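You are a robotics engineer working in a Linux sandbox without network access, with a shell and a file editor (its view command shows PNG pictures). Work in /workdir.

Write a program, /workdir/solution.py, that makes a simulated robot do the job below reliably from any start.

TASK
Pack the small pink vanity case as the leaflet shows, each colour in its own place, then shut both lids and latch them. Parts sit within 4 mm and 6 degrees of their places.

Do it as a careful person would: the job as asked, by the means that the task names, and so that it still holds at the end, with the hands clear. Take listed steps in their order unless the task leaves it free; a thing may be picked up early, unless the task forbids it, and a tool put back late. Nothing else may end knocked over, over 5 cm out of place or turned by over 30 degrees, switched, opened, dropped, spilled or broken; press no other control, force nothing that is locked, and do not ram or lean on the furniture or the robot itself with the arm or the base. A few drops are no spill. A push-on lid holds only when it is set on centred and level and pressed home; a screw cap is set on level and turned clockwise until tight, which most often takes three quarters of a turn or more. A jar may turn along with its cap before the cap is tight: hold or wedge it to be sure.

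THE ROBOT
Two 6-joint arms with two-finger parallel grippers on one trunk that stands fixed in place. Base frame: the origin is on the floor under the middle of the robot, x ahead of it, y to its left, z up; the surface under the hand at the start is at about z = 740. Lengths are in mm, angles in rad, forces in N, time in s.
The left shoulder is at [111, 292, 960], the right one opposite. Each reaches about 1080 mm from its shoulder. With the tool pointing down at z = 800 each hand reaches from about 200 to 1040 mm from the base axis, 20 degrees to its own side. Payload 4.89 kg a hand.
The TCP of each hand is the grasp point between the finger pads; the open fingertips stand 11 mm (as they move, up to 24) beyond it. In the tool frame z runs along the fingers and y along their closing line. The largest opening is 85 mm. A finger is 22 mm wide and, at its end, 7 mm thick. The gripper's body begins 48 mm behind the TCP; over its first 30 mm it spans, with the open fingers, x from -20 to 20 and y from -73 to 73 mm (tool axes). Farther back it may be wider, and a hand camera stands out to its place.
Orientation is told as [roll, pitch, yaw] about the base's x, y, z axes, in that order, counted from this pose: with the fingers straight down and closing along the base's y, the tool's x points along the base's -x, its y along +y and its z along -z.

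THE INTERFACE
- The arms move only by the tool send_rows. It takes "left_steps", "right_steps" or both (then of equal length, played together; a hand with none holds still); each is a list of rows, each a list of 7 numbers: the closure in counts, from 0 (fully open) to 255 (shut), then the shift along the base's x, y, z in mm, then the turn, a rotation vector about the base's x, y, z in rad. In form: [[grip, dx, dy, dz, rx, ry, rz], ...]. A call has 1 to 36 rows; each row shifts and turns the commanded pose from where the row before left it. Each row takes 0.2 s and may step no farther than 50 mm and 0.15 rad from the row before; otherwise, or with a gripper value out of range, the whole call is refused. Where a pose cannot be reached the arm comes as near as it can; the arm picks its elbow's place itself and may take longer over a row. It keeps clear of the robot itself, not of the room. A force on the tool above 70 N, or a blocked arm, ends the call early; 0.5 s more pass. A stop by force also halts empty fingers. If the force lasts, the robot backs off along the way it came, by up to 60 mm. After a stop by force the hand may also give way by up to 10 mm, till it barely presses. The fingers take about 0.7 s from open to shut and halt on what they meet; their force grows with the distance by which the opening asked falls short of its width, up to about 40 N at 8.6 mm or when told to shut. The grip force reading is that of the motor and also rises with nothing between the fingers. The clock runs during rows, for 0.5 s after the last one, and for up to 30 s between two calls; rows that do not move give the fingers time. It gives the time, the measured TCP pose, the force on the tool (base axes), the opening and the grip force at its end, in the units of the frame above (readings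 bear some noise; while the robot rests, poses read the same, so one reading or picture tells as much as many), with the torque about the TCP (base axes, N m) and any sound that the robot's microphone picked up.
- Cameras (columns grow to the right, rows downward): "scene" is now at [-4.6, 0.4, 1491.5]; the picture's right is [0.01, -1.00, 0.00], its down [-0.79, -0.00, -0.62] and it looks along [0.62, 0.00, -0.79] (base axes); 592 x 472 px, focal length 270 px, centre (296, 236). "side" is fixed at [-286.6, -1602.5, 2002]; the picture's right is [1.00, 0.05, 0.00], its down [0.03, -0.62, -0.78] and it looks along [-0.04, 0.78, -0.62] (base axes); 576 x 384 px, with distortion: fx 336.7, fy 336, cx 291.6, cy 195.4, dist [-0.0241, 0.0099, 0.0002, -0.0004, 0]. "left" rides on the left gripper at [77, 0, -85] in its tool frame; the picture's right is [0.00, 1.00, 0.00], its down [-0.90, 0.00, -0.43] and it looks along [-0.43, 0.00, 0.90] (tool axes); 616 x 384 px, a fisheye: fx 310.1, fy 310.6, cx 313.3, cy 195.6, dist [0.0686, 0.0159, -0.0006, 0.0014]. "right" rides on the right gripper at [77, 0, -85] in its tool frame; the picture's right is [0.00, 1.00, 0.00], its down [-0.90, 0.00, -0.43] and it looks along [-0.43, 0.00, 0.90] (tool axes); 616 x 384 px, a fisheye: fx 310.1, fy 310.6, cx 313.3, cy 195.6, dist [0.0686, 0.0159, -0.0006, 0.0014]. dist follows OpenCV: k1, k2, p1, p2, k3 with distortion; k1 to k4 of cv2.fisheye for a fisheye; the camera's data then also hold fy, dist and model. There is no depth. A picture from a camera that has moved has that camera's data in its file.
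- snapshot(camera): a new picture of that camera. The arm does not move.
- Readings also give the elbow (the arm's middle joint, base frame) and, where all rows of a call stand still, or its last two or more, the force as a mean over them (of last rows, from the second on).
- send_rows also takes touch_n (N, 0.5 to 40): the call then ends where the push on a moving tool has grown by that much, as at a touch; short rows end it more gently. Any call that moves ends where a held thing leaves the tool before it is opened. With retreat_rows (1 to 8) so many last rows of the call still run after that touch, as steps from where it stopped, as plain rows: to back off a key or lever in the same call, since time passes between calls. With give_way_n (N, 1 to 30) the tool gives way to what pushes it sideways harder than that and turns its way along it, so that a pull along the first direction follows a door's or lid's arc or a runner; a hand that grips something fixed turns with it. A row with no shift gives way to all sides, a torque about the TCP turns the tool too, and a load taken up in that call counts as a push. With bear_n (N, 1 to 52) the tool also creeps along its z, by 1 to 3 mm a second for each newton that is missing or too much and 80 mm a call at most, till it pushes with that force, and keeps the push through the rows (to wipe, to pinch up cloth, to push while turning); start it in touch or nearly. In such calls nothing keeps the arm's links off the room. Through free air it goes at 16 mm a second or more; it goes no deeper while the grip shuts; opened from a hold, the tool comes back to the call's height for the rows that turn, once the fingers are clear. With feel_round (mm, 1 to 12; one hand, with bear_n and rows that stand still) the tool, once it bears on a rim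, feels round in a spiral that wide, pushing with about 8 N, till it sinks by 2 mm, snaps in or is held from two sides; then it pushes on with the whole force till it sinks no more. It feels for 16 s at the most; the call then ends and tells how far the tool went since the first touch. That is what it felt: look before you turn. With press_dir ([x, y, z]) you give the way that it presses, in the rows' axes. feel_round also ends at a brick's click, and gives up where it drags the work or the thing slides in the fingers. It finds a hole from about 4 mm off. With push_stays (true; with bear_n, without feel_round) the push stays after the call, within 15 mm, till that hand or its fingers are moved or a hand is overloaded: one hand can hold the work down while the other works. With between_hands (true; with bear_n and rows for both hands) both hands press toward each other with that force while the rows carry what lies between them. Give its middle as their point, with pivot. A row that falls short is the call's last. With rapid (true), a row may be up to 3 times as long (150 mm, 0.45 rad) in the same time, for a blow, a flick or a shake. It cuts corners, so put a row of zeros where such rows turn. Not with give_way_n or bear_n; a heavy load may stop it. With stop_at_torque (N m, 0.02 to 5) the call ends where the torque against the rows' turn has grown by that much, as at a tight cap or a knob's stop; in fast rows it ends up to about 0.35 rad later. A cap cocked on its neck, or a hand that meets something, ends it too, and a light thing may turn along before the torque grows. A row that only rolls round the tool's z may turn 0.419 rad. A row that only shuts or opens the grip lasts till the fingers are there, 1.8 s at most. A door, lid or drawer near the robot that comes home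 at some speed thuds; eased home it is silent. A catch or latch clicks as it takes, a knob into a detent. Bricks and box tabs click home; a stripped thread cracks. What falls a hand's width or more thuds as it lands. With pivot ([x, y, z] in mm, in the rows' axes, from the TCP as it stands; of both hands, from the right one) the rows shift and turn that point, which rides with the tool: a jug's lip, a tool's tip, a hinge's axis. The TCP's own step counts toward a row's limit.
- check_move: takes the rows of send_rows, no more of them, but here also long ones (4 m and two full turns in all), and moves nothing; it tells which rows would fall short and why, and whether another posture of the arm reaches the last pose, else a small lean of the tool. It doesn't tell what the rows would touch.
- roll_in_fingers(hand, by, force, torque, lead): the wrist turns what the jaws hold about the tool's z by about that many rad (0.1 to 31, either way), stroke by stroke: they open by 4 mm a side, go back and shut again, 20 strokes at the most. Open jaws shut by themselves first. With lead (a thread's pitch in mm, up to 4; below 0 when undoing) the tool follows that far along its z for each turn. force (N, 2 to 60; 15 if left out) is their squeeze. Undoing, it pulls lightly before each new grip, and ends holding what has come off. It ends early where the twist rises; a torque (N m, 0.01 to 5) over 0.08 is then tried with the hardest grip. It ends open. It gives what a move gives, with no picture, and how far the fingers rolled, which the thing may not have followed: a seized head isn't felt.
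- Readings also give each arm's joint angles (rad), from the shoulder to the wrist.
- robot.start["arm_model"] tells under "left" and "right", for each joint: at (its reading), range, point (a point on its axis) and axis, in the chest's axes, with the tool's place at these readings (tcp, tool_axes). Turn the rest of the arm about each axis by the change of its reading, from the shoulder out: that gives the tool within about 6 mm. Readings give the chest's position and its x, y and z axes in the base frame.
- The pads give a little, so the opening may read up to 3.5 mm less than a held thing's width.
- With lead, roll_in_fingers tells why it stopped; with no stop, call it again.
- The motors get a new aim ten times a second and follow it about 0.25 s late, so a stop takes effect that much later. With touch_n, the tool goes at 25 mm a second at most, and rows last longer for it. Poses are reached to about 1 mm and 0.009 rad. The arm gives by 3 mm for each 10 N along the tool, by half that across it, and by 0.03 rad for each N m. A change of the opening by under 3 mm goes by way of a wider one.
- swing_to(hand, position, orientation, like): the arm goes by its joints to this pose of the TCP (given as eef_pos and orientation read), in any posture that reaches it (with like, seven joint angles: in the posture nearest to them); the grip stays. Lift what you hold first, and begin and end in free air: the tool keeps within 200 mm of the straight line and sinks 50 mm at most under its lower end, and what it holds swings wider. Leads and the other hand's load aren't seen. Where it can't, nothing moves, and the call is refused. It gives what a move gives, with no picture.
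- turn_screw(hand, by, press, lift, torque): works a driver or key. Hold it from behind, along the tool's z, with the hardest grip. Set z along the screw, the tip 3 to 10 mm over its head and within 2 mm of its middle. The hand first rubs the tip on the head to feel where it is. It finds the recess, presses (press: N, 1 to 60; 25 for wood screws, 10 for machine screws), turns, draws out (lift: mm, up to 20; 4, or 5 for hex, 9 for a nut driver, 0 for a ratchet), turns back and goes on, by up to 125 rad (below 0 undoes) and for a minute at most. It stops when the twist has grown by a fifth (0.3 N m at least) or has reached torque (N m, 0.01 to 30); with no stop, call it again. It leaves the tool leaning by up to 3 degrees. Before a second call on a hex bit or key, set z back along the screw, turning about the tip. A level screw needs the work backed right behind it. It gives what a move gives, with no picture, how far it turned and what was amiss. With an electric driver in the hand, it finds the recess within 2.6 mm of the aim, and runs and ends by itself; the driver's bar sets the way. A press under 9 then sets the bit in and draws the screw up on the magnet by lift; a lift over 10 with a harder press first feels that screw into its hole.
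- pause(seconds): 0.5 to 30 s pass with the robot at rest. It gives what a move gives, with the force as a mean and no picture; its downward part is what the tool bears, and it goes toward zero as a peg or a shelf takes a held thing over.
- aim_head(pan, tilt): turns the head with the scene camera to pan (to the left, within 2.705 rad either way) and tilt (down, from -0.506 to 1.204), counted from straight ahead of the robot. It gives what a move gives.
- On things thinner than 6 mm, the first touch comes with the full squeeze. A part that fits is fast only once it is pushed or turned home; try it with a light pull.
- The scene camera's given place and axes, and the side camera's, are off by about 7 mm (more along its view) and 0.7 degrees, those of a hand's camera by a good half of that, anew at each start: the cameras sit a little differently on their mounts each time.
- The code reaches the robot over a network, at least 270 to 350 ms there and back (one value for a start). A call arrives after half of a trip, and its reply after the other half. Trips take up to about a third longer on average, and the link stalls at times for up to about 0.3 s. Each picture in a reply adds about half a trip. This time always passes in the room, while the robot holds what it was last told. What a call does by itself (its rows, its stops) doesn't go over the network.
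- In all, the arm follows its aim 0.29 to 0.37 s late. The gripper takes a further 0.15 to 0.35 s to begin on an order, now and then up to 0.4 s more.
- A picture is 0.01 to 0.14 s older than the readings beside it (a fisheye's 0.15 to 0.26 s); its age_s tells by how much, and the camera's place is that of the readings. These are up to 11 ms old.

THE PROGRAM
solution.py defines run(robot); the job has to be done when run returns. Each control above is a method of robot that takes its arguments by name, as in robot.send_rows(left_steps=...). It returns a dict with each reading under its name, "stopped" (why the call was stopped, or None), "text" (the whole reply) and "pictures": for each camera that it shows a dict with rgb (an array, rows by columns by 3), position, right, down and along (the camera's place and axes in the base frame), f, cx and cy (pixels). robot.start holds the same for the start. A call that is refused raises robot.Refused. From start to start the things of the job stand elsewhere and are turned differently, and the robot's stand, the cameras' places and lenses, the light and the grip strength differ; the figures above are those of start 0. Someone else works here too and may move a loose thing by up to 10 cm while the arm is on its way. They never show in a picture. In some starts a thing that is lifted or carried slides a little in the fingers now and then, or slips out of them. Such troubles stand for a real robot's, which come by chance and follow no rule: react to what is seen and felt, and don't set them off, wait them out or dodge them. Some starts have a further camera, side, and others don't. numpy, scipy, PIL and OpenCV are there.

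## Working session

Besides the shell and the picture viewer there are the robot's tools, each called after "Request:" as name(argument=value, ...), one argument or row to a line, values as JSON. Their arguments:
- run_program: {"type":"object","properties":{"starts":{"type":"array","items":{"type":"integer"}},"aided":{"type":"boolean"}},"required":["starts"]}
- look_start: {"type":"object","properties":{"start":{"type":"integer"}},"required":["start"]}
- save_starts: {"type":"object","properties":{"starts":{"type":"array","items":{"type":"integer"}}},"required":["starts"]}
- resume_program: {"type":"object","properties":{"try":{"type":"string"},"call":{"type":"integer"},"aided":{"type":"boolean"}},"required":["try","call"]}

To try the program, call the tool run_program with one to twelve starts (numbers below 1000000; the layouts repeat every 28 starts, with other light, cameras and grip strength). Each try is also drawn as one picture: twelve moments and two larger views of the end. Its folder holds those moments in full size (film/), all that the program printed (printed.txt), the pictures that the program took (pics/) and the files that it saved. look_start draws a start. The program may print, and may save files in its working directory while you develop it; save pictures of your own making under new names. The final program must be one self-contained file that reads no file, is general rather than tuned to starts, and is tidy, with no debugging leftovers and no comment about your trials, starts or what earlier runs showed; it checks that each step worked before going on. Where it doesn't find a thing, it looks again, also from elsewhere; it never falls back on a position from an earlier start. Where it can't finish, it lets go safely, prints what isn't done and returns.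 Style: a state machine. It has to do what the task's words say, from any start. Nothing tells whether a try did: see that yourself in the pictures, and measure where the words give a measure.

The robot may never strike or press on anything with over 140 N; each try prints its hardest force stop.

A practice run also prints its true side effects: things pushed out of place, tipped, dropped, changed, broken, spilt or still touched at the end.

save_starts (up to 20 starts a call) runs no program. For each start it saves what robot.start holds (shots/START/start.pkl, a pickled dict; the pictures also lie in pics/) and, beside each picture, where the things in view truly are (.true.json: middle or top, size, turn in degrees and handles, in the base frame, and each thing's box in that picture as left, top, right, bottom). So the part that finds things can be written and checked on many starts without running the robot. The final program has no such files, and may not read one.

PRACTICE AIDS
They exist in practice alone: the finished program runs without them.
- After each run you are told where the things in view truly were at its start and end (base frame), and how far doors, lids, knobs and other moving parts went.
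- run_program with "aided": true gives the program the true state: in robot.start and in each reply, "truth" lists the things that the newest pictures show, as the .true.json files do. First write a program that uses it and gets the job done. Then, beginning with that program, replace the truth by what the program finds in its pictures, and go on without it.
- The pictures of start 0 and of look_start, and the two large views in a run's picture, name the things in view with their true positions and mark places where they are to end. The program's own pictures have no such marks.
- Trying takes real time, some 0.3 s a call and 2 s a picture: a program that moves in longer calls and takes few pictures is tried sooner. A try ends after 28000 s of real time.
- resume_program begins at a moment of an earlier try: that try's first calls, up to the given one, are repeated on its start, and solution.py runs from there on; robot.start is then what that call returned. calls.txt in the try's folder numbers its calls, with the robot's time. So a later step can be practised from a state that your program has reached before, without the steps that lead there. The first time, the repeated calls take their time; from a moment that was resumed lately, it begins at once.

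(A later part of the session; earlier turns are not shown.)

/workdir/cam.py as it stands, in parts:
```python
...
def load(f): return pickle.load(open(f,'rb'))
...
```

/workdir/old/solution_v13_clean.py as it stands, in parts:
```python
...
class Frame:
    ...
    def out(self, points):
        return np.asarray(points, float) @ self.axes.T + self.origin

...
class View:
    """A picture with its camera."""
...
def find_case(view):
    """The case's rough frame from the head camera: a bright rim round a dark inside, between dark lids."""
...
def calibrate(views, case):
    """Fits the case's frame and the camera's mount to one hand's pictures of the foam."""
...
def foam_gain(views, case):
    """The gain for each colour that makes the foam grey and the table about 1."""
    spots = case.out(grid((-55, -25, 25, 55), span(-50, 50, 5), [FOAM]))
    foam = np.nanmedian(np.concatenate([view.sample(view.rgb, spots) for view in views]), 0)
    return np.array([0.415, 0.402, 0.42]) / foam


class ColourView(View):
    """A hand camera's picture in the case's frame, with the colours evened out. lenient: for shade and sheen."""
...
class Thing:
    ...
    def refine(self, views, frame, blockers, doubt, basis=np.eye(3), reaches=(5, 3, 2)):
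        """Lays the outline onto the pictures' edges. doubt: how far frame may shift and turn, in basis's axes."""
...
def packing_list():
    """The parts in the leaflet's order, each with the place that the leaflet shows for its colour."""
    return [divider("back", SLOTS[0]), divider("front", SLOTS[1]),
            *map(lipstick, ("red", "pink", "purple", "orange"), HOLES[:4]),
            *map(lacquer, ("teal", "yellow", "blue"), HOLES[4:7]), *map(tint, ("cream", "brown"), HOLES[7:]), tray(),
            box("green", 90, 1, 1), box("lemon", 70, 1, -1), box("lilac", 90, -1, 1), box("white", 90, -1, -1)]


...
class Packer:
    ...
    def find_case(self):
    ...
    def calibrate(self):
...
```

View /workdir/v/a.png

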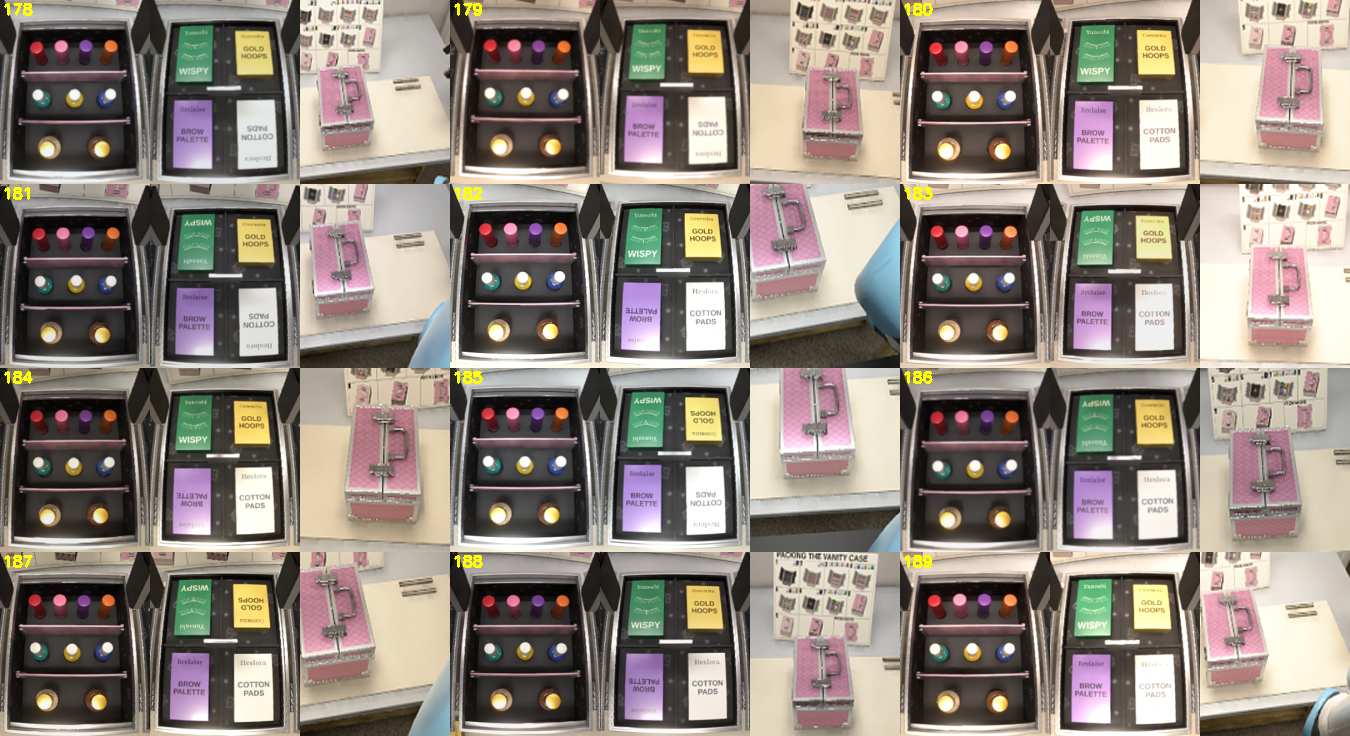

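```bash
cd /workdir; python - <<'E'
import cv2,glob,numpy as np
ims=[]
for n in (182,185):
    e=cv2.imread(sorted(glob.glob('runs/054_start%d/film/*.png'%n))[-1]); h,w=e.shape[:2]
    hsv=cv2.cvtColor(e,cv2.COLOR_BGR2HSV); m=((hsv[...,0]>155)&(hsv[...,0]<175)&(hsv[...,1]>60)).astype(np.float32)
    v,u=np.unravel_index(cv2.GaussianBlur(m,(0,0),w/60).argmax(),m.shape); r=w//10
    ims.append(cv2.resize(e[max(0,v-r):v+r,u-r:u+r],(360,360),interpolation=cv2.INTER_CUBIC))
cv2.imwrite('v/b.png',np.hstack(ims))
E
cmp solution.py old/solution_v13_clean.py && echo same
```

```text
same
```

View /workdir/v/b.png

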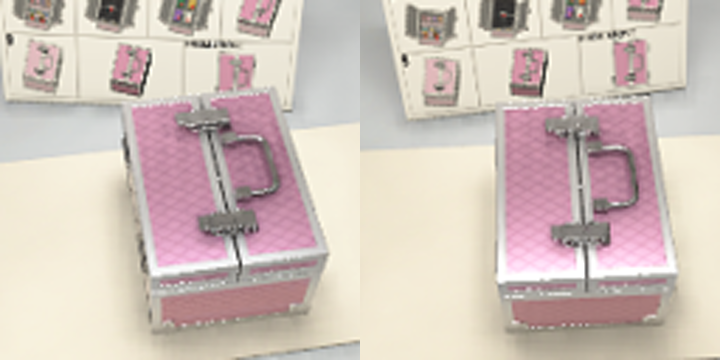

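Request:
run_program(
  starts=[190,191,192,193,194,195,196,197,198,199,200,201],
)

```text
start 190: the program ran to its end; ended at 969 s after 507 calls; force stops 0; side effects: none; picture: runs/055_start190/film.png
truly, at the start (base frame, mm): case divider middle [696.0, -267.0, 776.0], turned -90.0 degrees; case divider middle [734.0, -267.0, 776.0], turned -90.0 degrees; matte lip colour middle [415.0, 122.0, 782.0], turned 3.0 degrees; matte lip colour middle [452.0, 296.0, 782.0], turned -91.0 degrees; matte lip colour middle [621.0, 445.0, 782.0], turned -100.0 degrees; matte lip colour middle [503.0, 592.0, 776.0], turned -131.0 degrees; nail lacquer middle [800.0, 367.0, 776.0], turned 170.0 degrees; nail lacquer middle [382.0, 179.0, 776.0], turned -119.0 degrees; nail lacquer middle [432.0, 440.0, 782.0], turned 103.0 degrees; skin tint middle [453.0, 368.0, 782.0], turned 29.0 degrees; skin tint middle [439.0, 568.0, 776.0], turned 30.0 degrees; small lift-out tray middle [541.0, -316.0, 766.0], turned 162.0 degrees; wispy lash box middle [738.0, 502.0, 756.0], turned -121.0 degrees; cotton pad box middle [693.0, 396.0, 756.0], turned -90.0 degrees; brow palette middle [683.0, 285.0, 756.0], turned 15.0 degrees; hoop earring box middle [569.0, 290.0, 756.0], turned 95.0 degrees
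truly, at the end (base frame, mm): case divider middle [623.0, 55.0, 781.0], turned -90.0 degrees; case divider middle [543.0, 56.0, 781.0], turned -90.0 degrees; matte lip colour middle [665.0, 118.0, 787.0], turned 93.0 degrees; matte lip colour middle [665.0, 77.0, 787.0], turned -47.0 degrees; nail lacquer middle [584.0, 112.0, 787.0], turned -100.0 degrees; nail lacquer middle [584.0, 55.0, 787.0], turned -104.0 degrees; skin tint middle [503.0, 96.0, 787.0], turned 14.0 degrees; skin tint middle [503.0, 15.0, 787.0], turned -16.0 degrees; small lift-out tray middle [583.0, 55.0, 849.0], turned -90.0 degrees; wispy lash box middle [640.0, 98.0, 842.0], turned -90.0 degrees; cotton pad box middle [525.0, 11.0, 842.0], turned -90.0 degrees; brow palette middle [526.0, 97.0, 842.0], turned 90.0 degrees; hoop earring box middle [641.0, 13.0, 842.0], turned 91.0 degrees; vanity case plain lid middle [583.0, 113.0, 870.0], turned to -0.0 degrees (shut 0.0, open 135.0); vanity case handle lid middle [583.0, -1.0, 871.0], turned to -0.0 degrees (shut 0.0, open 135.0); vanity case front latch middle [508.0, 60.0, 887.0], turned to -0.0 degrees (shut 0.0, open 120.0)
truly, parts that move: vanity case plain lid turns from 0 (shut) to 135 (open) degrees: -0 at the start, -0 to -0 on the way, -0 at the end; vanity case handle lid turns from 0 (shut) to 135 (open) degrees: -0 at the start, -0 to -0 on the way, -0 at the end; vanity case front latch turns from 0 (shut) to 120 (open) degrees: -0 at the start, -0 to -0 on the way, -0 at the end
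The case is packed, shut and latched.

start 191: the program ran to its end; ended at 950 s after 489 calls; force stops 0; side effects: none; picture: runs/055_start191/film.png
truly, at the start (base frame, mm): case divider middle [546.0, -367.0, 776.0], turned -90.0 degrees; case divider middle [584.0, -367.0, 776.0], turned -90.0 degrees; matte lip colour middle [319.0, 468.0, 776.0], turned 136.0 degrees; matte lip colour middle [353.0, 185.0, 782.0], turned 2.0 degrees; matte lip colour middle [473.0, 364.0, 782.0], turned 175.0 degrees; matte lip colour middle [549.0, 352.0, 782.0], turned -131.0 degrees; nail lacquer middle [460.0, 457.0, 776.0], turned -39.0 degrees; nail lacquer middle [268.0, 152.0, 782.0], turned -59.0 degrees; nail lacquer middle [585.0, 151.0, 782.0], turned 148.0 degrees; skin tint middle [573.0, 445.0, 776.0], turned -176.0 degrees; skin tint middle [392.0, 474.0, 776.0], turned -64.0 degrees; small lift-out tray middle [381.0, -446.0, 766.0], turned -76.0 degrees; wispy lash box middle [647.0, 319.0, 753.0], turned 91.0 degrees; cotton pad box middle [543.0, 296.0, 756.0], turned -90.0 degrees; brow palette middle [543.0, 219.0, 756.0], turned -90.0 degrees; hoop earring box middle [426.0, 258.0, 756.0], turned 126.0 degrees
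truly, at the end (base frame, mm): case divider middle [473.0, -46.0, 781.0], turned 90.0 degrees; case divider middle [393.0, -45.0, 781.0], turned 90.0 degrees; matte lip colour middle [515.0, 17.0, 787.0], turned -29.0 degrees; matte lip colour middle [513.0, -24.0, 787.0], turned 63.0 degrees; matte lip colour middle [514.0, -66.0, 787.0], turned 160.0 degrees; matte lip colour middle [515.0, -109.0, 787.0], turned 124.0 degrees; nail lacquer middle [434.0, 12.0, 787.0], turned 21.0 degrees; nail lacquer middle [432.0, -102.0, 787.0], turned -107.0 degrees; skin tint middle [352.0, -6.0, 787.0], turned 168.0 degrees; skin tint middle [353.0, -86.0, 787.0], turned -94.0 degrees; small lift-out tray middle [433.0, -46.0, 849.0], turned 90.0 degrees; wispy lash box middle [491.0, -5.0, 842.0], turned 91.0 degrees; cotton pad box middle [375.0, -89.0, 842.0], turned -90.0 degrees; brow palette middle [375.0, -4.0, 842.0], turned -91.0 degrees; hoop earring box middle [490.0, -89.0, 842.0], turned 90.0 degrees; vanity case plain lid middle [433.0, 13.0, 870.0], turned to -0.0 degrees (shut 0.0, open 135.0)
truly, parts that move: vanity case plain lid turns from 0 (shut) to 135 (open) degrees: -0 at the start, -0 to -0 on the way, -0 at the end
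The case is packed, shut and latched.

start 192: the program ran to its end; ended at 898 s after 464 calls; force stops 0; side effects: none; picture: runs/055_start192/film.png
truly, at the start (base frame, mm): case divider middle [746.0, -367.0, 776.0], turned -90.0 degrees; case divider middle [784.0, -367.0, 776.0], turned -90.0 degrees; matte lip colour middle [452.0, 294.0, 776.0], turned 40.0 degrees; matte lip colour middle [446.0, 204.0, 776.0], turned 124.0 degrees; matte lip colour middle [444.0, 11.0, 776.0], turned 175.0 degrees; matte lip colour middle [512.0, 484.0, 776.0], turned 20.0 degrees; nail lacquer middle [836.0, 218.0, 776.0], turned 177.0 degrees; nail lacquer middle [646.0, 446.0, 776.0], turned -84.0 degrees; nail lacquer middle [730.0, 162.0, 782.0], turned 75.0 degrees; skin tint middle [553.0, 475.0, 758.0], turned -13.0 degrees; skin tint middle [801.0, 365.0, 782.0], turned -140.0 degrees; small lift-out tray middle [582.0, -454.0, 766.0], turned -92.0 degrees; wispy lash box middle [756.0, 471.0, 750.0], turned 11.0 degrees; cotton pad box middle [743.0, 296.0, 756.0], turned -90.0 degrees; brow palette middle [483.0, 117.0, 756.0], turned 176.0 degrees; hoop earring box middle [600.0, 195.0, 756.0], turned -124.0 degrees
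truly, at the end (base frame, mm): case divider middle [673.0, -44.0, 781.0], turned 90.0 degrees; case divider middle [593.0, -44.0, 781.0], turned 90.0 degrees; matte lip colour middle [715.0, 18.0, 787.0], turned 131.0 degrees; matte lip colour middle [714.0, -24.0, 787.0], turned 139.0 degrees; matte lip colour middle [713.0, -65.0, 787.0], turned -155.0 degrees; matte lip colour middle [715.0, -106.0, 787.0], turned -100.0 degrees; nail lacquer middle [634.0, 13.0, 787.0], turned -93.0 degrees; nail lacquer middle [632.0, -45.0, 787.0], turned -100.0 degrees; skin tint middle [552.0, -3.0, 787.0], turned -15.0 degrees; small lift-out tray middle [633.0, -44.0, 849.0], turned 90.0 degrees; wispy lash box middle [690.0, -2.0, 842.0], turned -90.0 degrees; cotton pad box middle [575.0, -87.0, 842.0], turned -90.0 degrees; brow palette middle [577.0, -1.0, 842.0], turned -90.0 degrees; hoop earring box middle [691.0, -87.0, 842.0], turned -90.0 degrees; vanity case handle lid middle [633.0, -100.0, 871.0], turned to -0.0 degrees (shut 0.0, open 135.0); vanity case plain lid middle [633.0, 13.0, 870.0], turned to -0.0 degrees (shut 0.0, open 135.0)
truly, parts that move: vanity case plain lid turns from 0 (shut) to 135 (open) degrees: 135 at the start, -0 to 135 on the way, -0 at the end; vanity case handle lid turns from 0 (shut) to 135 (open) degrees: 135 at the start, -0 to 135 on the way, -0 at the end; vanity case rear latch turns from 0 (shut) to 120 (open) degrees: 120 at the start, -0 to 120 on the way, -0 at the end; vanity case front latch turns from 0 (shut) to 120 (open) degrees: 120 at the start, -0 to 120 on the way, -0 at the end
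The case is packed, shut and latched.

start 193: the program ran to its end; ended at 945 s after 498 calls; force stops 0; side effects: none; picture: runs/055_start193/film.png
truly, at the start (base frame, mm): case divider middle [596.0, -267.0, 776.0], turned -90.0 degrees; case divider middle [634.0, -267.0, 776.0], turned -90.0 degrees; matte lip colour middle [296.0, 305.0, 776.0], turned 99.0 degrees; matte lip colour middle [322.0, 565.0, 776.0], turned 63.0 degrees; matte lip colour middle [331.0, 92.0, 782.0], turned 88.0 degrees; matte lip colour middle [520.0, 574.0, 776.0], turned -125.0 degrees; nail lacquer middle [405.0, 496.0, 782.0], turned 2.0 degrees; nail lacquer middle [337.0, 215.0, 782.0], turned -62.0 degrees; nail lacquer middle [642.0, 263.0, 782.0], turned -134.0 degrees; skin tint middle [445.0, 558.0, 776.0], turned 128.0 degrees; skin tint middle [631.0, 321.0, 782.0], turned 92.0 degrees; small lift-out tray middle [434.0, -360.0, 766.0], turned 117.0 degrees; wispy lash box middle [617.0, 518.0, 755.0], turned 174.0 degrees; cotton pad box middle [544.0, 450.0, 756.0], turned 1.0 degrees; brow palette middle [638.0, 393.0, 756.0], turned -88.0 degrees; hoop earring box middle [483.0, 321.0, 756.0], turned -90.0 degrees
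truly, at the end (base frame, mm): case divider middle [523.0, 56.0, 781.0], turned -90.0 degrees; case divider middle [443.0, 55.0, 781.0], turned -90.0 degrees; matte lip colour middle [563.0, 119.0, 787.0], turned -51.0 degrees; matte lip colour middle [565.0, 76.0, 787.0], turned 3.0 degrees; matte lip colour middle [563.0, 34.0, 787.0], turned 134.0 degrees; matte lip colour middle [563.0, -8.0, 787.0], turned 115.0 degrees; nail lacquer middle [483.0, 112.0, 787.0], turned 63.0 degrees; nail lacquer middle [483.0, 55.0, 787.0], turned -77.0 degrees; nail lacquer middle [484.0, 0.0, 787.0], turned -59.0 degrees; skin tint middle [402.0, 96.0, 787.0], turned 83.0 degrees; skin tint middle [401.0, 16.0, 787.0], turned 76.0 degrees; small lift-out tray middle [483.0, 56.0, 849.0], turned -90.0 degrees; wispy lash box middle [539.0, 99.0, 842.0], turned 90.0 degrees; cotton pad box middle [424.0, 13.0, 842.0], turned -90.0 degrees; brow palette middle [425.0, 100.0, 842.0], turned -90.0 degrees; hoop earring box middle [541.0, 13.0, 842.0], turned -90.0 degrees
The lemon box slipped out of the fingers and is looked for again.
The case is packed, shut and latched.

start 194: the program ran to its end; ended at 904 s after 480 calls; force stops 0; side effects: none; picture: runs/055_start194/film.png
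truly, at the start (base frame, mm): case divider middle [596.0, -367.0, 776.0], turned -90.0 degrees; case divider middle [634.0, -367.0, 776.0], turned -90.0 degrees; matte lip colour middle [506.0, 479.0, 776.0], turned -100.0 degrees; matte lip colour middle [354.0, 226.0, 782.0], turned 18.0 degrees; matte lip colour middle [384.0, 171.0, 782.0], turned -62.0 degrees; matte lip colour middle [406.0, 444.0, 776.0], turned 139.0 degrees; nail lacquer middle [321.0, 470.0, 776.0], turned -15.0 degrees; nail lacquer middle [476.0, 232.0, 782.0], turned 95.0 degrees; nail lacquer middle [710.0, 272.0, 776.0], turned -25.0 degrees; skin tint middle [635.0, 103.0, 782.0], turned 175.0 degrees; skin tint middle [327.0, 116.0, 782.0], turned 44.0 degrees; small lift-out tray middle [451.0, -408.0, 766.0], turned -178.0 degrees; wispy lash box middle [719.0, 407.0, 750.0], turned -135.0 degrees; cotton pad box middle [593.0, 296.0, 756.0], turned -90.0 degrees; brow palette middle [580.0, 178.0, 756.0], turned 90.0 degrees; hoop earring box middle [489.0, 379.0, 756.0], turned -19.0 degrees
truly, at the end (base frame, mm): case divider middle [523.0, -45.0, 781.0], turned 90.0 degrees; case divider middle [443.0, -46.0, 781.0], turned 90.0 degrees; matte lip colour middle [564.0, 18.0, 787.0], turned -40.0 degrees; matte lip colour middle [565.0, -24.0, 787.0], turned 48.0 degrees; matte lip colour middle [563.0, -107.0, 787.0], turned 19.0 degrees; nail lacquer middle [485.0, 11.0, 787.0], turned -105.0 degrees; nail lacquer middle [484.0, -100.0, 787.0], turned -115.0 degrees; skin tint middle [403.0, -84.0, 787.0], turned -121.0 degrees; small lift-out tray middle [483.0, -46.0, 849.0], turned -90.0 degrees; wispy lash box middle [540.0, -3.0, 842.0], turned -90.0 degrees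; cotton pad box middle [425.0, -89.0, 842.0], turned -90.0 degrees; brow palette middle [424.0, -3.0, 842.0], turned 90.0 degrees; hoop earring box middle [541.0, -88.0, 842.0], turned -89.0 degrees; vanity case handle lid middle [483.0, -101.0, 871.0], turned to -0.0 degrees (shut 0.0, open 135.0); vanity case plain lid middle [483.0, 13.0, 870.0], turned to -0.0 degrees (shut 0.0, open 135.0); vanity case front latch middle [408.0, -41.0, 887.0], turned to -0.0 degrees (shut 0.0, open 120.0)
truly, parts that move: vanity case plain lid turns from 0 (shut) to 135 (open) degrees: 135 at the start, -0 to 135 on the way, -0 at the end; vanity case handle lid turns from 0 (shut) to 135 (open) degrees: 135 at the start, -0 to 135 on the way, -0 at the end; vanity case front latch turns from 0 (shut) to 120 (open) degrees: 120 at the start, -0 to 120 on the way, -0 at the end; vanity case rear latch turns from 0 (shut) to 120 (open) degrees: 120 at the start, -0 to 120 on the way, -0 at the end
The case is packed, shut and latched.

start 195: the program ran to its end; ended at 948 s after 512 calls; force stops 0; side effects: none; picture: runs/055_start195/film.png
truly, at the start (base frame, mm): case divider middle [596.0, -367.0, 776.0], turned -90.0 degrees; case divider middle [634.0, -367.0, 776.0], turned -90.0 degrees; matte lip colour middle [559.0, 234.0, 782.0], turned 150.0 degrees; matte lip colour middle [472.0, 228.0, 782.0], turned -125.0 degrees; matte lip colour middle [292.0, 158.0, 776.0], turned 142.0 degrees; matte lip colour middle [407.0, 234.0, 782.0], turned -27.0 degrees; nail lacquer middle [628.0, 98.0, 782.0], turned 109.0 degrees; nail lacquer middle [386.0, 494.0, 776.0], turned -23.0 degrees; nail lacquer middle [298.0, 262.0, 776.0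], turned 59.0 degrees; skin tint middle [449.0, 476.0, 776.0], turned -61.0 degrees; skin tint middle [628.0, 199.0, 782.0], turned 151.0 degrees; small lift-out tray middle [427.0, -434.0, 766.0], turned -63.0 degrees; wispy lash box middle [588.0, 458.0, 750.0], turned -171.0 degrees; cotton pad box middle [558.0, 312.0, 756.0], turned -46.0 degrees; brow palette middle [735.0, 315.0, 750.0], turned 24.0 degrees; hoop earring box middle [437.0, 363.0, 756.0], turned 165.0 degrees
truly, at the end (base frame, mm): case divider middle [523.0, -44.0, 781.0], turned 90.0 degrees; case divider middle [443.0, -45.0, 781.0], turned 90.0 degrees; matte lip colour middle [563.0, -67.0, 787.0], turned 172.0 degrees; nail lacquer middle [482.0, -45.0, 787.0], turned -53.0 degrees; nail lacquer middle [483.0, -101.0, 787.0], turned 134.0 degrees; skin tint middle [401.0, -6.0, 787.0], turned -91.0 degrees; small lift-out tray middle [482.0, -45.0, 849.0], turned 90.0 degrees; wispy lash box middle [541.0, -3.0, 842.0], turned 90.0 degrees; cotton pad box middle [426.0, -89.0, 842.0], turned -90.0 degrees; brow palette middle [426.0, -4.0, 842.0], turned -90.0 degrees; hoop earring box middle [541.0, -88.0, 842.0], turned 90.0 degrees; vanity case plain lid middle [483.0, 13.0, 870.0], turned to -0.0 degrees (shut 0.0, open 135.0); vanity case handle lid middle [483.0, -101.0, 871.0], turned to -0.0 degrees (shut 0.0, open 135.0); vanity case front latch middle [408.0, -41.0, 887.0], turned to -0.0 degrees (shut 0.0, open 120.0); vanity case rear latch middle [558.0, -41.0, 887.0], turned to -0.0 degrees (shut 0.0, open 120.0); small vanity case middle [483.0, -45.0, 794.0], turned -90.0 degrees
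truly, parts that move: vanity case plain lid turns from 0 (shut) to 135 (open) degrees: 135 at the start, -0 to 135 on the way, -0 at the end; vanity case handle lid turns from 0 (shut) to 135 (open) degrees: 135 at the start, -0 to 135 on the way, -0 at the end; vanity case rear latch turns from 0 (shut) to 120 (open) degrees: 120 at the start, -0 to 120 on the way, -0 at the end; vanity case front latch turns from 0 (shut) to 120 (open) degrees: 120 at the start, -0 to 120 on the way, -0 at the end
The case is packed, shut and latched.

start 196: the program ran to its end; ended at 1101 s after 607 calls; force stops 0; side effects: none; picture: runs/055_start196/film.png
truly, at the start (base frame, mm): case divider middle [646.0, -367.0, 776.0], turned -90.0 degrees; case divider middle [684.0, -367.0, 776.0], turned -90.0 degrees; matte lip colour middle [565.0, 168.0, 782.0], turned -179.0 degrees; matte lip colour middle [520.0, 482.0, 776.0], turned 51.0 degrees; matte lip colour middle [585.0, 230.0, 782.0], turned -17.0 degrees; matte lip colour middle [619.0, 164.0, 782.0], turned 158.0 degrees; nail lacquer middle [365.0, 138.0, 782.0], turned 94.0 degrees; nail lacquer middle [438.0, 164.0, 782.0], turned -16.0 degrees; nail lacquer middle [633.0, 353.0, 782.0], turned -172.0 degrees; skin tint middle [465.0, 287.0, 782.0], turned -5.0 degrees; skin tint middle [496.0, 460.0, 758.0], turned 179.0 degrees; small lift-out tray middle [508.0, -386.0, 766.0], turned 89.0 degrees; wispy lash box middle [827.0, 234.0, 750.0], turned -156.0 degrees; cotton pad box middle [715.0, 236.0, 755.0], turned 83.0 degrees; brow palette middle [421.0, 481.0, 750.0], turned -82.0 degrees; hoop earring box middle [637.0, 434.0, 754.0], turned -153.0 degrees
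truly, at the end (base frame, mm): case divider middle [573.0, -45.0, 781.0], turned -90.0 degrees; case divider middle [493.0, -44.0, 781.0], turned 90.0 degrees; matte lip colour middle [614.0, -23.0, 787.0], turned 20.0 degrees; matte lip colour middle [614.0, -66.0, 787.0], turned -17.0 degrees; nail lacquer middle [534.0, -101.0, 787.0], turned 64.0 degrees; skin tint middle [453.0, -84.0, 787.0], turned -143.0 degrees; small lift-out tray middle [533.0, -45.0, 849.0], turned 90.0 degrees; wispy lash box middle [589.0, -2.0, 842.0], turned -90.0 degrees; cotton pad box middle [475.0, -86.0, 842.0], turned 90.0 degrees; brow palette middle [476.0, -2.0, 842.0], turned -89.0 degrees; hoop earring box middle [591.0, -88.0, 842.0], turned -90.0 degrees; vanity case plain lid middle [533.0, 13.0, 870.0], turned to -0.0 degrees (shut 0.0, open 135.0); vanity case handle lid middle [533.0, -101.0, 871.0], turned to -0.0 degrees (shut 0.0, open 135.0); vanity case front latch middle [458.0, -40.0, 887.0], turned to -0.0 degrees (shut 0.0, open 120.0); vanity case rear latch middle [608.0, -41.0, 887.0], turned to -0.0 degrees (shut 0.0, open 120.0); small vanity case middle [533.0, -45.0, 794.0], turned -90.0 degrees
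truly, parts that move: vanity case plain lid turns from 0 (shut) to 135 (open) degrees: -0 at the start, -0 to -0 on the way, -0 at the end; vanity case handle lid turns from 0 (shut) to 135 (open) degrees: -0 at the start, -0 to -0 on the way, -0 at the end; vanity case front latch turns from 0 (shut) to 120 (open) degrees: -0 at the start, -0 to -0 on the way, -0 at the end; vanity case rear latch turns from 0 (shut) to 120 (open) degrees: -0 at the start, -0 to -0 on the way, -0 at the end
The back divider slipped out of the fingers and is looked for again.
The blue nail lacquer slipped out of the fingers and is looked for again.
The tray slipped out of the fingers and is looked for again.
The case is packed, shut and latched.

start 197: the program ran to its end; ended at 1019 s after 556 calls; force stops 0; side effects: none; picture: runs/055_start197/film.png
truly, at the start (base frame, mm): case divider middle [596.0, -367.0, 776.0], turned -90.0 degrees; case divider middle [634.0, -367.0, 776.0], turned -90.0 degrees; matte lip colour middle [632.0, 425.0, 776.0], turned -81.0 degrees; matte lip colour middle [475.0, 315.0, 782.0], turned 157.0 degrees; matte lip colour middle [620.0, 273.0, 782.0], turned 59.0 degrees; matte lip colour middle [699.0, 346.0, 751.0], turned 91.0 degrees; nail lacquer middle [536.0, 288.0, 782.0], turned 166.0 degrees; nail lacquer middle [587.0, 326.0, 782.0], turned -65.0 degrees; nail lacquer middle [531.0, 449.0, 776.0], turned 134.0 degrees; skin tint middle [463.0, 458.0, 776.0], turned -150.0 degrees; skin tint middle [320.0, 264.0, 782.0], turned -137.0 degrees; small lift-out tray middle [413.0, -456.0, 766.0], turned -13.0 degrees; wispy lash box middle [348.0, 486.0, 750.0], turned 20.0 degrees; cotton pad box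 middle [774.0, 222.0, 750.0], turned 83.0 degrees; brow palette middle [593.0, 219.0, 756.0], turned -90.0 degrees; hoop earring box middle [483.0, 221.0, 756.0], turned -90.0 degrees
truly, at the end (base frame, mm): case divider middle [443.0, -44.0, 781.0], turned 90.0 degrees; case divider middle [523.0, -44.0, 781.0], turned 90.0 degrees; matte lip colour middle [563.0, 18.0, 787.0], turned -9.0 degrees; matte lip colour middle [565.0, -24.0, 787.0], turned 157.0 degrees; matte lip colour middle [563.0, -109.0, 787.0], turned -108.0 degrees; nail lacquer middle [482.0, 13.0, 787.0], turned -105.0 degrees; nail lacquer middle [483.0, -45.0, 787.0], turned -65.0 degrees; nail lacquer middle [484.0, -101.0, 787.0], turned 22.0 degrees; skin tint middle [401.0, -4.0, 787.0], turned 176.0 degrees; skin tint middle [401.0, -84.0, 787.0], turned -122.0 degrees; small lift-out tray middle [483.0, -46.0, 849.0], turned 90.0 degrees; wispy lash box middle [540.0, -2.0, 842.0], turned -90.0 degrees; cotton pad box middle [426.0, -88.0, 842.0], turned 90.0 degrees; brow palette middle [426.0, -3.0, 842.0], turned -90.0 degrees; hoop earring box middle [540.0, -87.0, 842.0], turned -90.0 degrees; vanity case plain lid middle [483.0, 13.0, 870.0], turned to -0.0 degrees (shut 0.0, open 135.0)
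truly, parts that move: vanity case plain lid turns from 0 (shut) to 135 (open) degrees: -0 at the start, -0 to -0 on the way, -0 at the end
The case is packed, shut and latched.

start 198: the program ran to its end; ended at 867 s after 453 calls; force stops 0; side effects: none; picture: runs/055_start198/film.png
truly, at the start (base frame, mm): case divider middle [696.0, -417.0, 776.0], turned -90.0 degrees; case divider middle [734.0, -417.0, 776.0], turned -90.0 degrees; matte lip colour middle [392.0, 208.0, 776.0], turned 172.0 degrees; matte lip colour middle [518.0, 207.0, 782.0], turned -159.0 degrees; matte lip colour middle [431.0, 310.0, 782.0], turned -7.0 degrees; matte lip colour middle [575.0, 402.0, 776.0], turned 176.0 degrees; nail lacquer middle [417.0, 408.0, 776.0], turned 67.0 degrees; nail lacquer middle [747.0, 242.0, 782.0], turned 177.0 degrees; nail lacquer middle [396.0, -20.0, 776.0], turned -10.0 degrees; skin tint middle [819.0, 233.0, 776.0], turned 84.0 degrees; skin tint middle [433.0, 151.0, 782.0], turned -137.0 degrees; small lift-out tray middle [521.0, -458.0, 766.0], turned -180.0 degrees; wispy lash box middle [726.0, 394.0, 753.0], turned -41.0 degrees; cotton pad box middle [668.0, 157.0, 756.0], turned -142.0 degrees; brow palette middle [512.0, 423.0, 750.0], turned 8.0 degrees; hoop earring box middle [562.0, 137.0, 756.0], turned 57.0 degrees
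truly, at the end (base frame, mm): case divider middle [543.0, -95.0, 781.0], turned 90.0 degrees; case divider middle [623.0, -94.0, 781.0], turned 90.0 degrees; matte lip colour middle [664.0, -31.0, 787.0], turned -82.0 degrees; matte lip colour middle [664.0, -115.0, 787.0], turned -8.0 degrees; matte lip colour middle [664.0, -157.0, 787.0], turned 71.0 degrees; nail lacquer middle [584.0, -37.0, 787.0], turned 141.0 degrees; nail lacquer middle [583.0, -150.0, 787.0], turned -70.0 degrees; skin tint middle [502.0, -53.0, 787.0], turned 84.0 degrees; skin tint middle [503.0, -134.0, 787.0], turned -122.0 degrees; small lift-out tray middle [583.0, -94.0, 849.0], turned -90.0 degrees; wispy lash box middle [641.0, -52.0, 842.0], turned -90.0 degrees; cotton pad box middle [525.0, -136.0, 842.0], turned -90.0 degrees; brow palette middle [526.0, -52.0, 842.0], turned -90.0 degrees; hoop earring box middle [640.0, -136.0, 842.0], turned 90.0 degrees; vanity case plain lid middle [583.0, -37.0, 870.0], turned to -0.0 degrees (shut 0.0, open 135.0); vanity case handle lid middle [583.0, -150.0, 871.0], turned to -0.0 degrees (shut 0.0, open 135.0)
truly, parts that move: vanity case plain lid turns from 0 (shut) to 135 (open) degrees: -0 at the start, -0 to -0 on the way, -0 at the end; vanity case handle lid turns from 0 (shut) to 135 (open) degrees: -0 at the start, -0 to -0 on the way, -0 at the end
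The case is packed, shut and latched.

start 199: the program ran to its end; ended at 884 s after 478 calls; force stops 0; side effects: none; picture: runs/055_start199/film.png
truly, at the start (base frame, mm): case divider middle [696.0, -367.0, 776.0], turned -90.0 degrees; case divider middle [734.0, -367.0, 776.0], turned -90.0 degrees; matte lip colour middle [561.0, 162.0, 782.0], turned 4.0 degrees; matte lip colour middle [394.0, 57.0, 776.0], turned 69.0 degrees; matte lip colour middle [430.0, 16.0, 782.0], turned -67.0 degrees; matte lip colour middle [425.0, 337.0, 782.0], turned 127.0 degrees; nail lacquer middle [424.0, 129.0, 782.0], turned 59.0 degrees; nail lacquer middle [553.0, 462.0, 776.0], turned -16.0 degrees; nail lacquer middle [509.0, 248.0, 782.0], turned -14.0 degrees; skin tint middle [509.0, 375.0, 782.0], turned -16.0 degrees; skin tint middle [586.0, 319.0, 782.0], turned 25.0 degrees; small lift-out tray middle [542.0, -448.0, 766.0], turned 1.0 degrees; wispy lash box middle [745.0, 379.0, 756.0], turned -106.0 degrees; cotton pad box middle [693.0, 296.0, 756.0], turned -90.0 degrees; brow palette middle [726.0, 200.0, 756.0], turned 163.0 degrees; hoop earring box middle [700.0, 468.0, 750.0], turned -71.0 degrees
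truly, at the end (base frame, mm): case divider middle [623.0, -45.0, 781.0], turned 90.0 degrees; case divider middle [543.0, -45.0, 781.0], turned 90.0 degrees; matte lip colour middle [664.0, -24.0, 787.0], turned 99.0 degrees; matte lip colour middle [664.0, -65.0, 787.0], turned -67.0 degrees; matte lip colour middle [664.0, -109.0, 787.0], turned 22.0 degrees; nail lacquer middle [582.0, 11.0, 787.0], turned 119.0 degrees; nail lacquer middle [583.0, -101.0, 787.0], turned -104.0 degrees; skin tint middle [503.0, -5.0, 787.0], turned -32.0 degrees; skin tint middle [502.0, -86.0, 787.0], turned 25.0 degrees; small lift-out tray middle [583.0, -44.0, 849.0], turned 90.0 degrees; wispy lash box middle [639.0, -2.0, 842.0], turned -90.0 degrees; cotton pad box middle [526.0, -88.0, 842.0], turned -90.0 degrees; brow palette middle [527.0, -3.0, 842.0], turned -90.0 degrees; hoop earring box middle [641.0, -87.0, 842.0], turned -90.0 degrees; vanity case plain lid middle [583.0, 13.0, 870.0], turned to -0.0 degrees (shut 0.0, open 135.0); vanity case handle lid middle [583.0, -101.0, 871.0], turned to -0.0 degrees (shut 0.0, open 135.0)
truly, parts that move: vanity case plain lid turns from 0 (shut) to 135 (open) degrees: 135 at the start, -0 to 135 on the way, -0 at the end; vanity case handle lid turns from 0 (shut) to 135 (open) degrees: 135 at the start, -0 to 135 on the way, -0 at the end; vanity case front latch turns from 0 (shut) to 120 (open) degrees: 120 at the start, -0 to 120 on the way, -0 at the end; vanity case rear latch turns from 0 (shut) to 120 (open) degrees: 120 at the start, -0 to 120 on the way, -0 at the end
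The case is packed, shut and latched.

start 200: the program ran to its end; ended at 970 s after 521 calls; force stops 0; side effects: none; picture: runs/055_start200/film.png
truly, at the start (base frame, mm): case divider middle [546.0, -367.0, 776.0], turned -90.0 degrees; case divider middle [584.0, -367.0, 776.0], turned -90.0 degrees; matte lip colour middle [245.0, 177.0, 776.0], turned 171.0 degrees; matte lip colour middle [272.0, 111.0, 782.0], turned 116.0 degrees; matte lip colour middle [333.0, 205.0, 782.0], turned -69.0 degrees; matte lip colour middle [241.0, 400.0, 776.0], turned -115.0 degrees; nail lacquer middle [603.0, 470.0, 776.0], turned 123.0 degrees; nail lacquer middle [597.0, 118.0, 782.0], turned 7.0 degrees; nail lacquer middle [358.0, 262.0, 782.0], turned -54.0 degrees; skin tint middle [659.0, 198.0, 776.0], turned 26.0 degrees; skin tint middle [451.0, 184.0, 782.0], turned 175.0 degrees; small lift-out tray middle [381.0, -334.0, 766.0], turned -177.0 degrees; wispy lash box middle [449.0, 451.0, 753.0], turned -169.0 degrees; cotton pad box middle [567.0, 293.0, 756.0], turned -36.0 degrees; brow palette middle [323.0, 414.0, 755.0], turned -104.0 degrees; hoop earring box middle [435.0, 254.0, 756.0], turned -5.0 degrees
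truly, at the end (base frame, mm): case divider middle [473.0, -45.0, 781.0], turned -90.0 degrees; case divider middle [393.0, -46.0, 781.0], turned 90.0 degrees; matte lip colour middle [514.0, 17.0, 787.0], turned 50.0 degrees; matte lip colour middle [514.0, -67.0, 787.0], turned -9.0 degrees; matte lip colour middle [513.0, -109.0, 787.0], turned 5.0 degrees; nail lacquer middle [433.0, -102.0, 787.0], turned -144.0 degrees; small lift-out tray middle [433.0, -44.0, 849.0], turned -90.0 degrees; wispy lash box middle [490.0, -4.0, 842.0], turned 90.0 degrees; cotton pad box middle [375.0, -88.0, 842.0], turned -90.0 degrees; brow palette middle [375.0, -4.0, 842.0], turned -90.0 degrees; hoop earring box middle [489.0, -88.0, 842.0], turned 90.0 degrees; vanity case plain lid middle [433.0, 13.0, 870.0], turned to -0.0 degrees (shut 0.0, open 135.0); vanity case handle lid middle [433.0, -101.0, 871.0], turned to -0.0 degrees (shut 0.0, open 135.0); vanity case front latch middle [358.0, -41.0, 887.0], turned to -0.0 degrees (shut 0.0, open 120.0); vanity case rear latch middle [508.0, -41.0, 887.0], turned to -0.0 degrees (shut 0.0, open 120.0); small vanity case middle [433.0, -45.0, 794.0], turned -90.0 degrees
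truly, parts that move: vanity case plain lid turns from 0 (shut) to 135 (open) degrees: 135 at the start, -0 to 135 on the way, -0 at the end; vanity case handle lid turns from 0 (shut) to 135 (open) degrees: 135 at the start, -0 to 135 on the way, -0 at the end; vanity case rear latch turns from 0 (shut) to 120 (open) degrees: 120 at the start, -0 to 120 on the way, -0 at the end; vanity case front latch turns from 0 (shut) to 120 (open) degrees: 120 at the start, -0 to 120 on the way, -0 at the end
The brown skin tint slipped out of the fingers and is looked for again.
The case is packed, shut and latched.

start 201: the program ran to its end; ended at 982 s after 507 calls; force stops 0; side effects: none; picture: runs/055_start201/film.png
truly, at the start (base frame, mm): case divider middle [646.0, -467.0, 776.0], turned -90.0 degrees; case divider middle [684.0, -467.0, 776.0], turned -90.0 degrees; matte lip colour middle [341.0, 218.0, 776.0], turned 51.0 degrees; matte lip colour middle [519.0, 261.0, 782.0], turned -91.0 degrees; matte lip colour middle [496.0, 370.0, 776.0], turned -24.0 degrees; matte lip colour middle [694.0, 354.0, 751.0], turned -1.0 degrees; nail lacquer middle [729.0, 190.0, 776.0], turned 172.0 degrees; nail lacquer middle [373.0, 323.0, 776.0], turned 155.0 degrees; nail lacquer middle [369.0, 53.0, 782.0], turned -2.0 degrees; skin tint middle [388.0, 399.0, 776.0], turned 117.0 degrees; skin tint middle [798.0, 180.0, 776.0], turned -50.0 degrees; small lift-out tray middle [488.0, -467.0, 766.0], turned -90.0 degrees; wispy lash box middle [612.0, 307.0, 756.0], turned -56.0 degrees; cotton pad box middle [619.0, 210.0, 756.0], turned 100.0 degrees; brow palette middle [598.0, 117.0, 756.0], turned 89.0 degrees; hoop earring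 box middle [474.0, 117.0, 756.0], turned 168.0 degrees
truly, at the end (base frame, mm): case divider middle [573.0, -145.0, 781.0], turned 90.0 degrees; case divider middle [493.0, -144.0, 781.0], turned 90.0 degrees; matte lip colour middle [614.0, -124.0, 787.0], turned -91.0 degrees; matte lip colour middle [614.0, -208.0, 787.0], turned 123.0 degrees; nail lacquer middle [533.0, -202.0, 787.0], turned -54.0 degrees; skin tint middle [452.0, -106.0, 787.0], turned 87.0 degrees; small lift-out tray middle [533.0, -145.0, 849.0], turned -90.0 degrees; wispy lash box middle [590.0, -102.0, 842.0], turned -90.0 degrees; cotton pad box middle [476.0, -189.0, 842.0], turned 90.0 degrees; brow palette middle [476.0, -103.0, 842.0], turned 90.0 degrees; hoop earring box middle [590.0, -189.0, 842.0], turned -90.0 degrees; vanity case handle lid middle [533.0, -201.0, 871.0], turned to -0.0 degrees (shut 0.0, open 135.0); vanity case plain lid middle [533.0, -87.0, 870.0], turned to -0.0 degrees (shut 0.0, open 135.0); vanity case front latch middle [458.0, -141.0, 887.0], turned to 0.0 degrees (shut 0.0, open 120.0); vanity case rear latch middle [608.0, -141.0, 887.0], turned to -0.0 degrees (shut 0.0, open 120.0); small vanity case middle [533.0, -145.0, 794.0], turned -90.0 degrees
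truly, parts that move: vanity case handle lid turns from 0 (shut) to 135 (open) degrees: -0 at the start, -0 to -0 on the way, -0 at the end; vanity case plain lid turns from 0 (shut) to 135 (open) degrees: -0 at the start, -0 to -0 on the way, -0 at the end; vanity case front latch turns from 0 (shut) to 120 (open) degrees: 0 at the start, 0 to 0 on the way, 0 at the end; vanity case rear latch turns from 0 (shut) to 120 (open) degrees: -0 at the start, -0 to -0 on the way, -0 at the end
The case is packed, shut and latched.
```

```bash
cd /workdir; python chk.py 055; cat runs/05[345]_*/printed.txt | sort | uniq -c | sort -rn; grep -c slipped runs/05[345]_*/printed.txt | grep -v ':0' | wc -l; cmp solution.py runs/055_start201/solution.py && echo "same file as run"; grep -nE "dev\(|truth|open\(|time\.sleep|start [0-9]" solution.py; grep -n "print(" solution.py
```

```text
055_start190 inspections 3 searches: ['right 601.0s after 6 calls', 'left 805.7s after 8 calls']
055_start191 inspections 3 searches: ['left 672.4s after 6 calls']
055_start192 inspections 3 searches: []
055_start193 inspections 3 searches: ['left 788.8s after 7 calls']
055_start194 inspections 3 searches: []
055_start195 inspections 3 searches: ['left 675.7s after 6 calls']
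055_start196 inspections 4 searches: ['left 444.8s after 6 calls', 'left 668.4s after 2 calls', 'right 781.5s after 8 calls']
055_start197 inspections 4 searches: ['left 688.7s after 6 calls']
055_start198 inspections 3 searches: []
055_start199 inspections 3 searches: ['left 619.0s after 7 calls']
055_start200 inspections 4 searches: ['left 559.0s after 7 calls']
055_start201 inspections 3 searches: ['left 824.4s after 8 calls']
     36 The case is packed, shut and latched.
      3 The brown skin tint slipped out of the fingers and is looked for again.
      3 The blue nail lacquer slipped out of the fingers and is looked for again.
      2 The yellow nail lacquer slipped out of the fingers and is looked for again.
      2 The tray slipped out of the fingers and is looked for again.
      2 The front divider slipped out of the fingers and is looked for again.
      1 The pink lip colour slipped out of the fingers and is looked for again.
      1 The lemon box slipped out of the fingers and is looked for again.
      1 The cream skin tint slipped out of the fingers and is looked for again.
      1 The back divider slipped out of the fingers and is looked for again.
10
same file as run
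590:def footprint(half, yaw):
612:        answers = np.array([cv2.filter2D(agreed, -1, footprint(half, yaw)) for yaw in yaws])
1295:                print("The robot refused a move:", refusal)
1298:        print("Not done: " + ", ".join(undone) if undone else "The case is packed, shut and latched.")
1410:        print("The case was not found.")
1755:        print(f"The {self.thing.name} slipped out of the fingers and is looked for again.")
```

View /workdir/v/a.png

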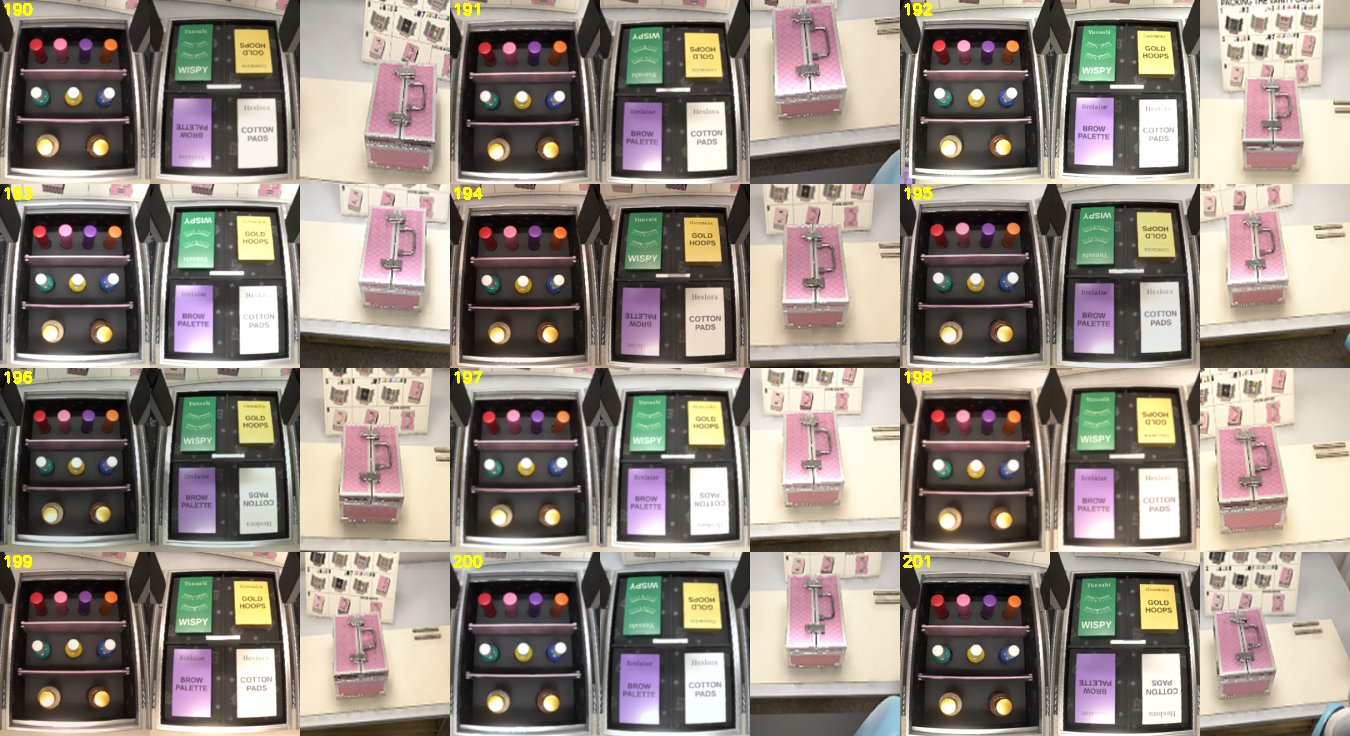

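```bash
cd /workdir; export OMP_NUM_THREADS=1 OPENBLAS_NUM_THREADS=1; cat > t47.py <<'E'
import glob,json,cv2,numpy as np,importlib.util
sp=importlib.util.spec_from_file_location('S','old/solution_v13_clean.py'); S=importlib.util.module_from_spec(sp); sp.loader.exec_module(S)
def P(f):
    j=json.load(open(f)); j['rgb']=cv2.imread(f[:-5]+'.png')[...,::-1]; return j
rows=[]
for d in sorted(glob.glob('runs/05[345]_start*')):
    case=S.find_case(S.View(P(sorted(glob.glob(d+'/pics/*_scene.json'))[1])))
    L=sorted(glob.glob(d+'/pics/*_left.json'))[1:]
    views=[S.View(P(f)) for f in L[:6]]
    case,mount=S.calibrate(views,case); gain=S.foam_gain(views,case)
    cv=[S.ColourView(P(f),mount,case,gain,[],True) for f in L[-3:]]
    for t in S.packing_list()[-4:]:
        fr=t.refine(cv,t.place,[],(10,10,0.02,1e-3,1e-3,0.2),reaches=(6,6,4,3,2))
        e=(fr.origin-t.place.origin)[:2]
        rows.append((round(float(np.linalg.norm(e)),2),d[-3:],t.name,e.round(1),round(np.degrees(fr.yaw),1),case.origin[:2].round(1),case.out(fr.origin)[:2].round(1)))
for r in sorted(rows,key=lambda r:-r[0])[:6]: print(*r)
print([r for r in rows if r[1]=='167' and 'lemon' in r[2]])
print(len(rows),'median',np.median([r[0] for r in rows]),'max yaw',max(abs(r[4]) for r in rows))
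c=np.array([r[5] for r in rows]); print('case mod 50',(c%50).mean(0),(c%50).std(0))
E
python t47.py
```

```text
2.41 191 green box [ 0.4 -2.4] 0.7 [433.  -46.3] [491.1  -6. ]
2.22 185 lilac box [2. 1.] 0.2 [433.7 -44.6] [378.  -1.]
2.06 191 lilac box [-0.  -2.1] -0.4 [433.  -46.3] [375.2  -5.7]
2.04 192 lilac box [1.9 0.7] -0.1 [633.2 -43.7] [ 5.774e+02 -4.000e-01]
2.02 167 lemon box [-0.2  2. ] -0.1 [483.2 -44. ] [540.6 -84.7]
1.99 191 lemon box [-0.9 -1.8] 0.0 [433.  -46.3] [489.9 -90.6]
[(2.02, '167', 'lemon box', array([-0.2,  2. ]), np.float64(-0.1), array([483.2, -44. ]), array([540.6, -84.7]))]
144 median 1.0150000000000001 max yaw 1.2
case mod 50 [32.94166667  4.99722222] [0.57270072 0.68778473]
```

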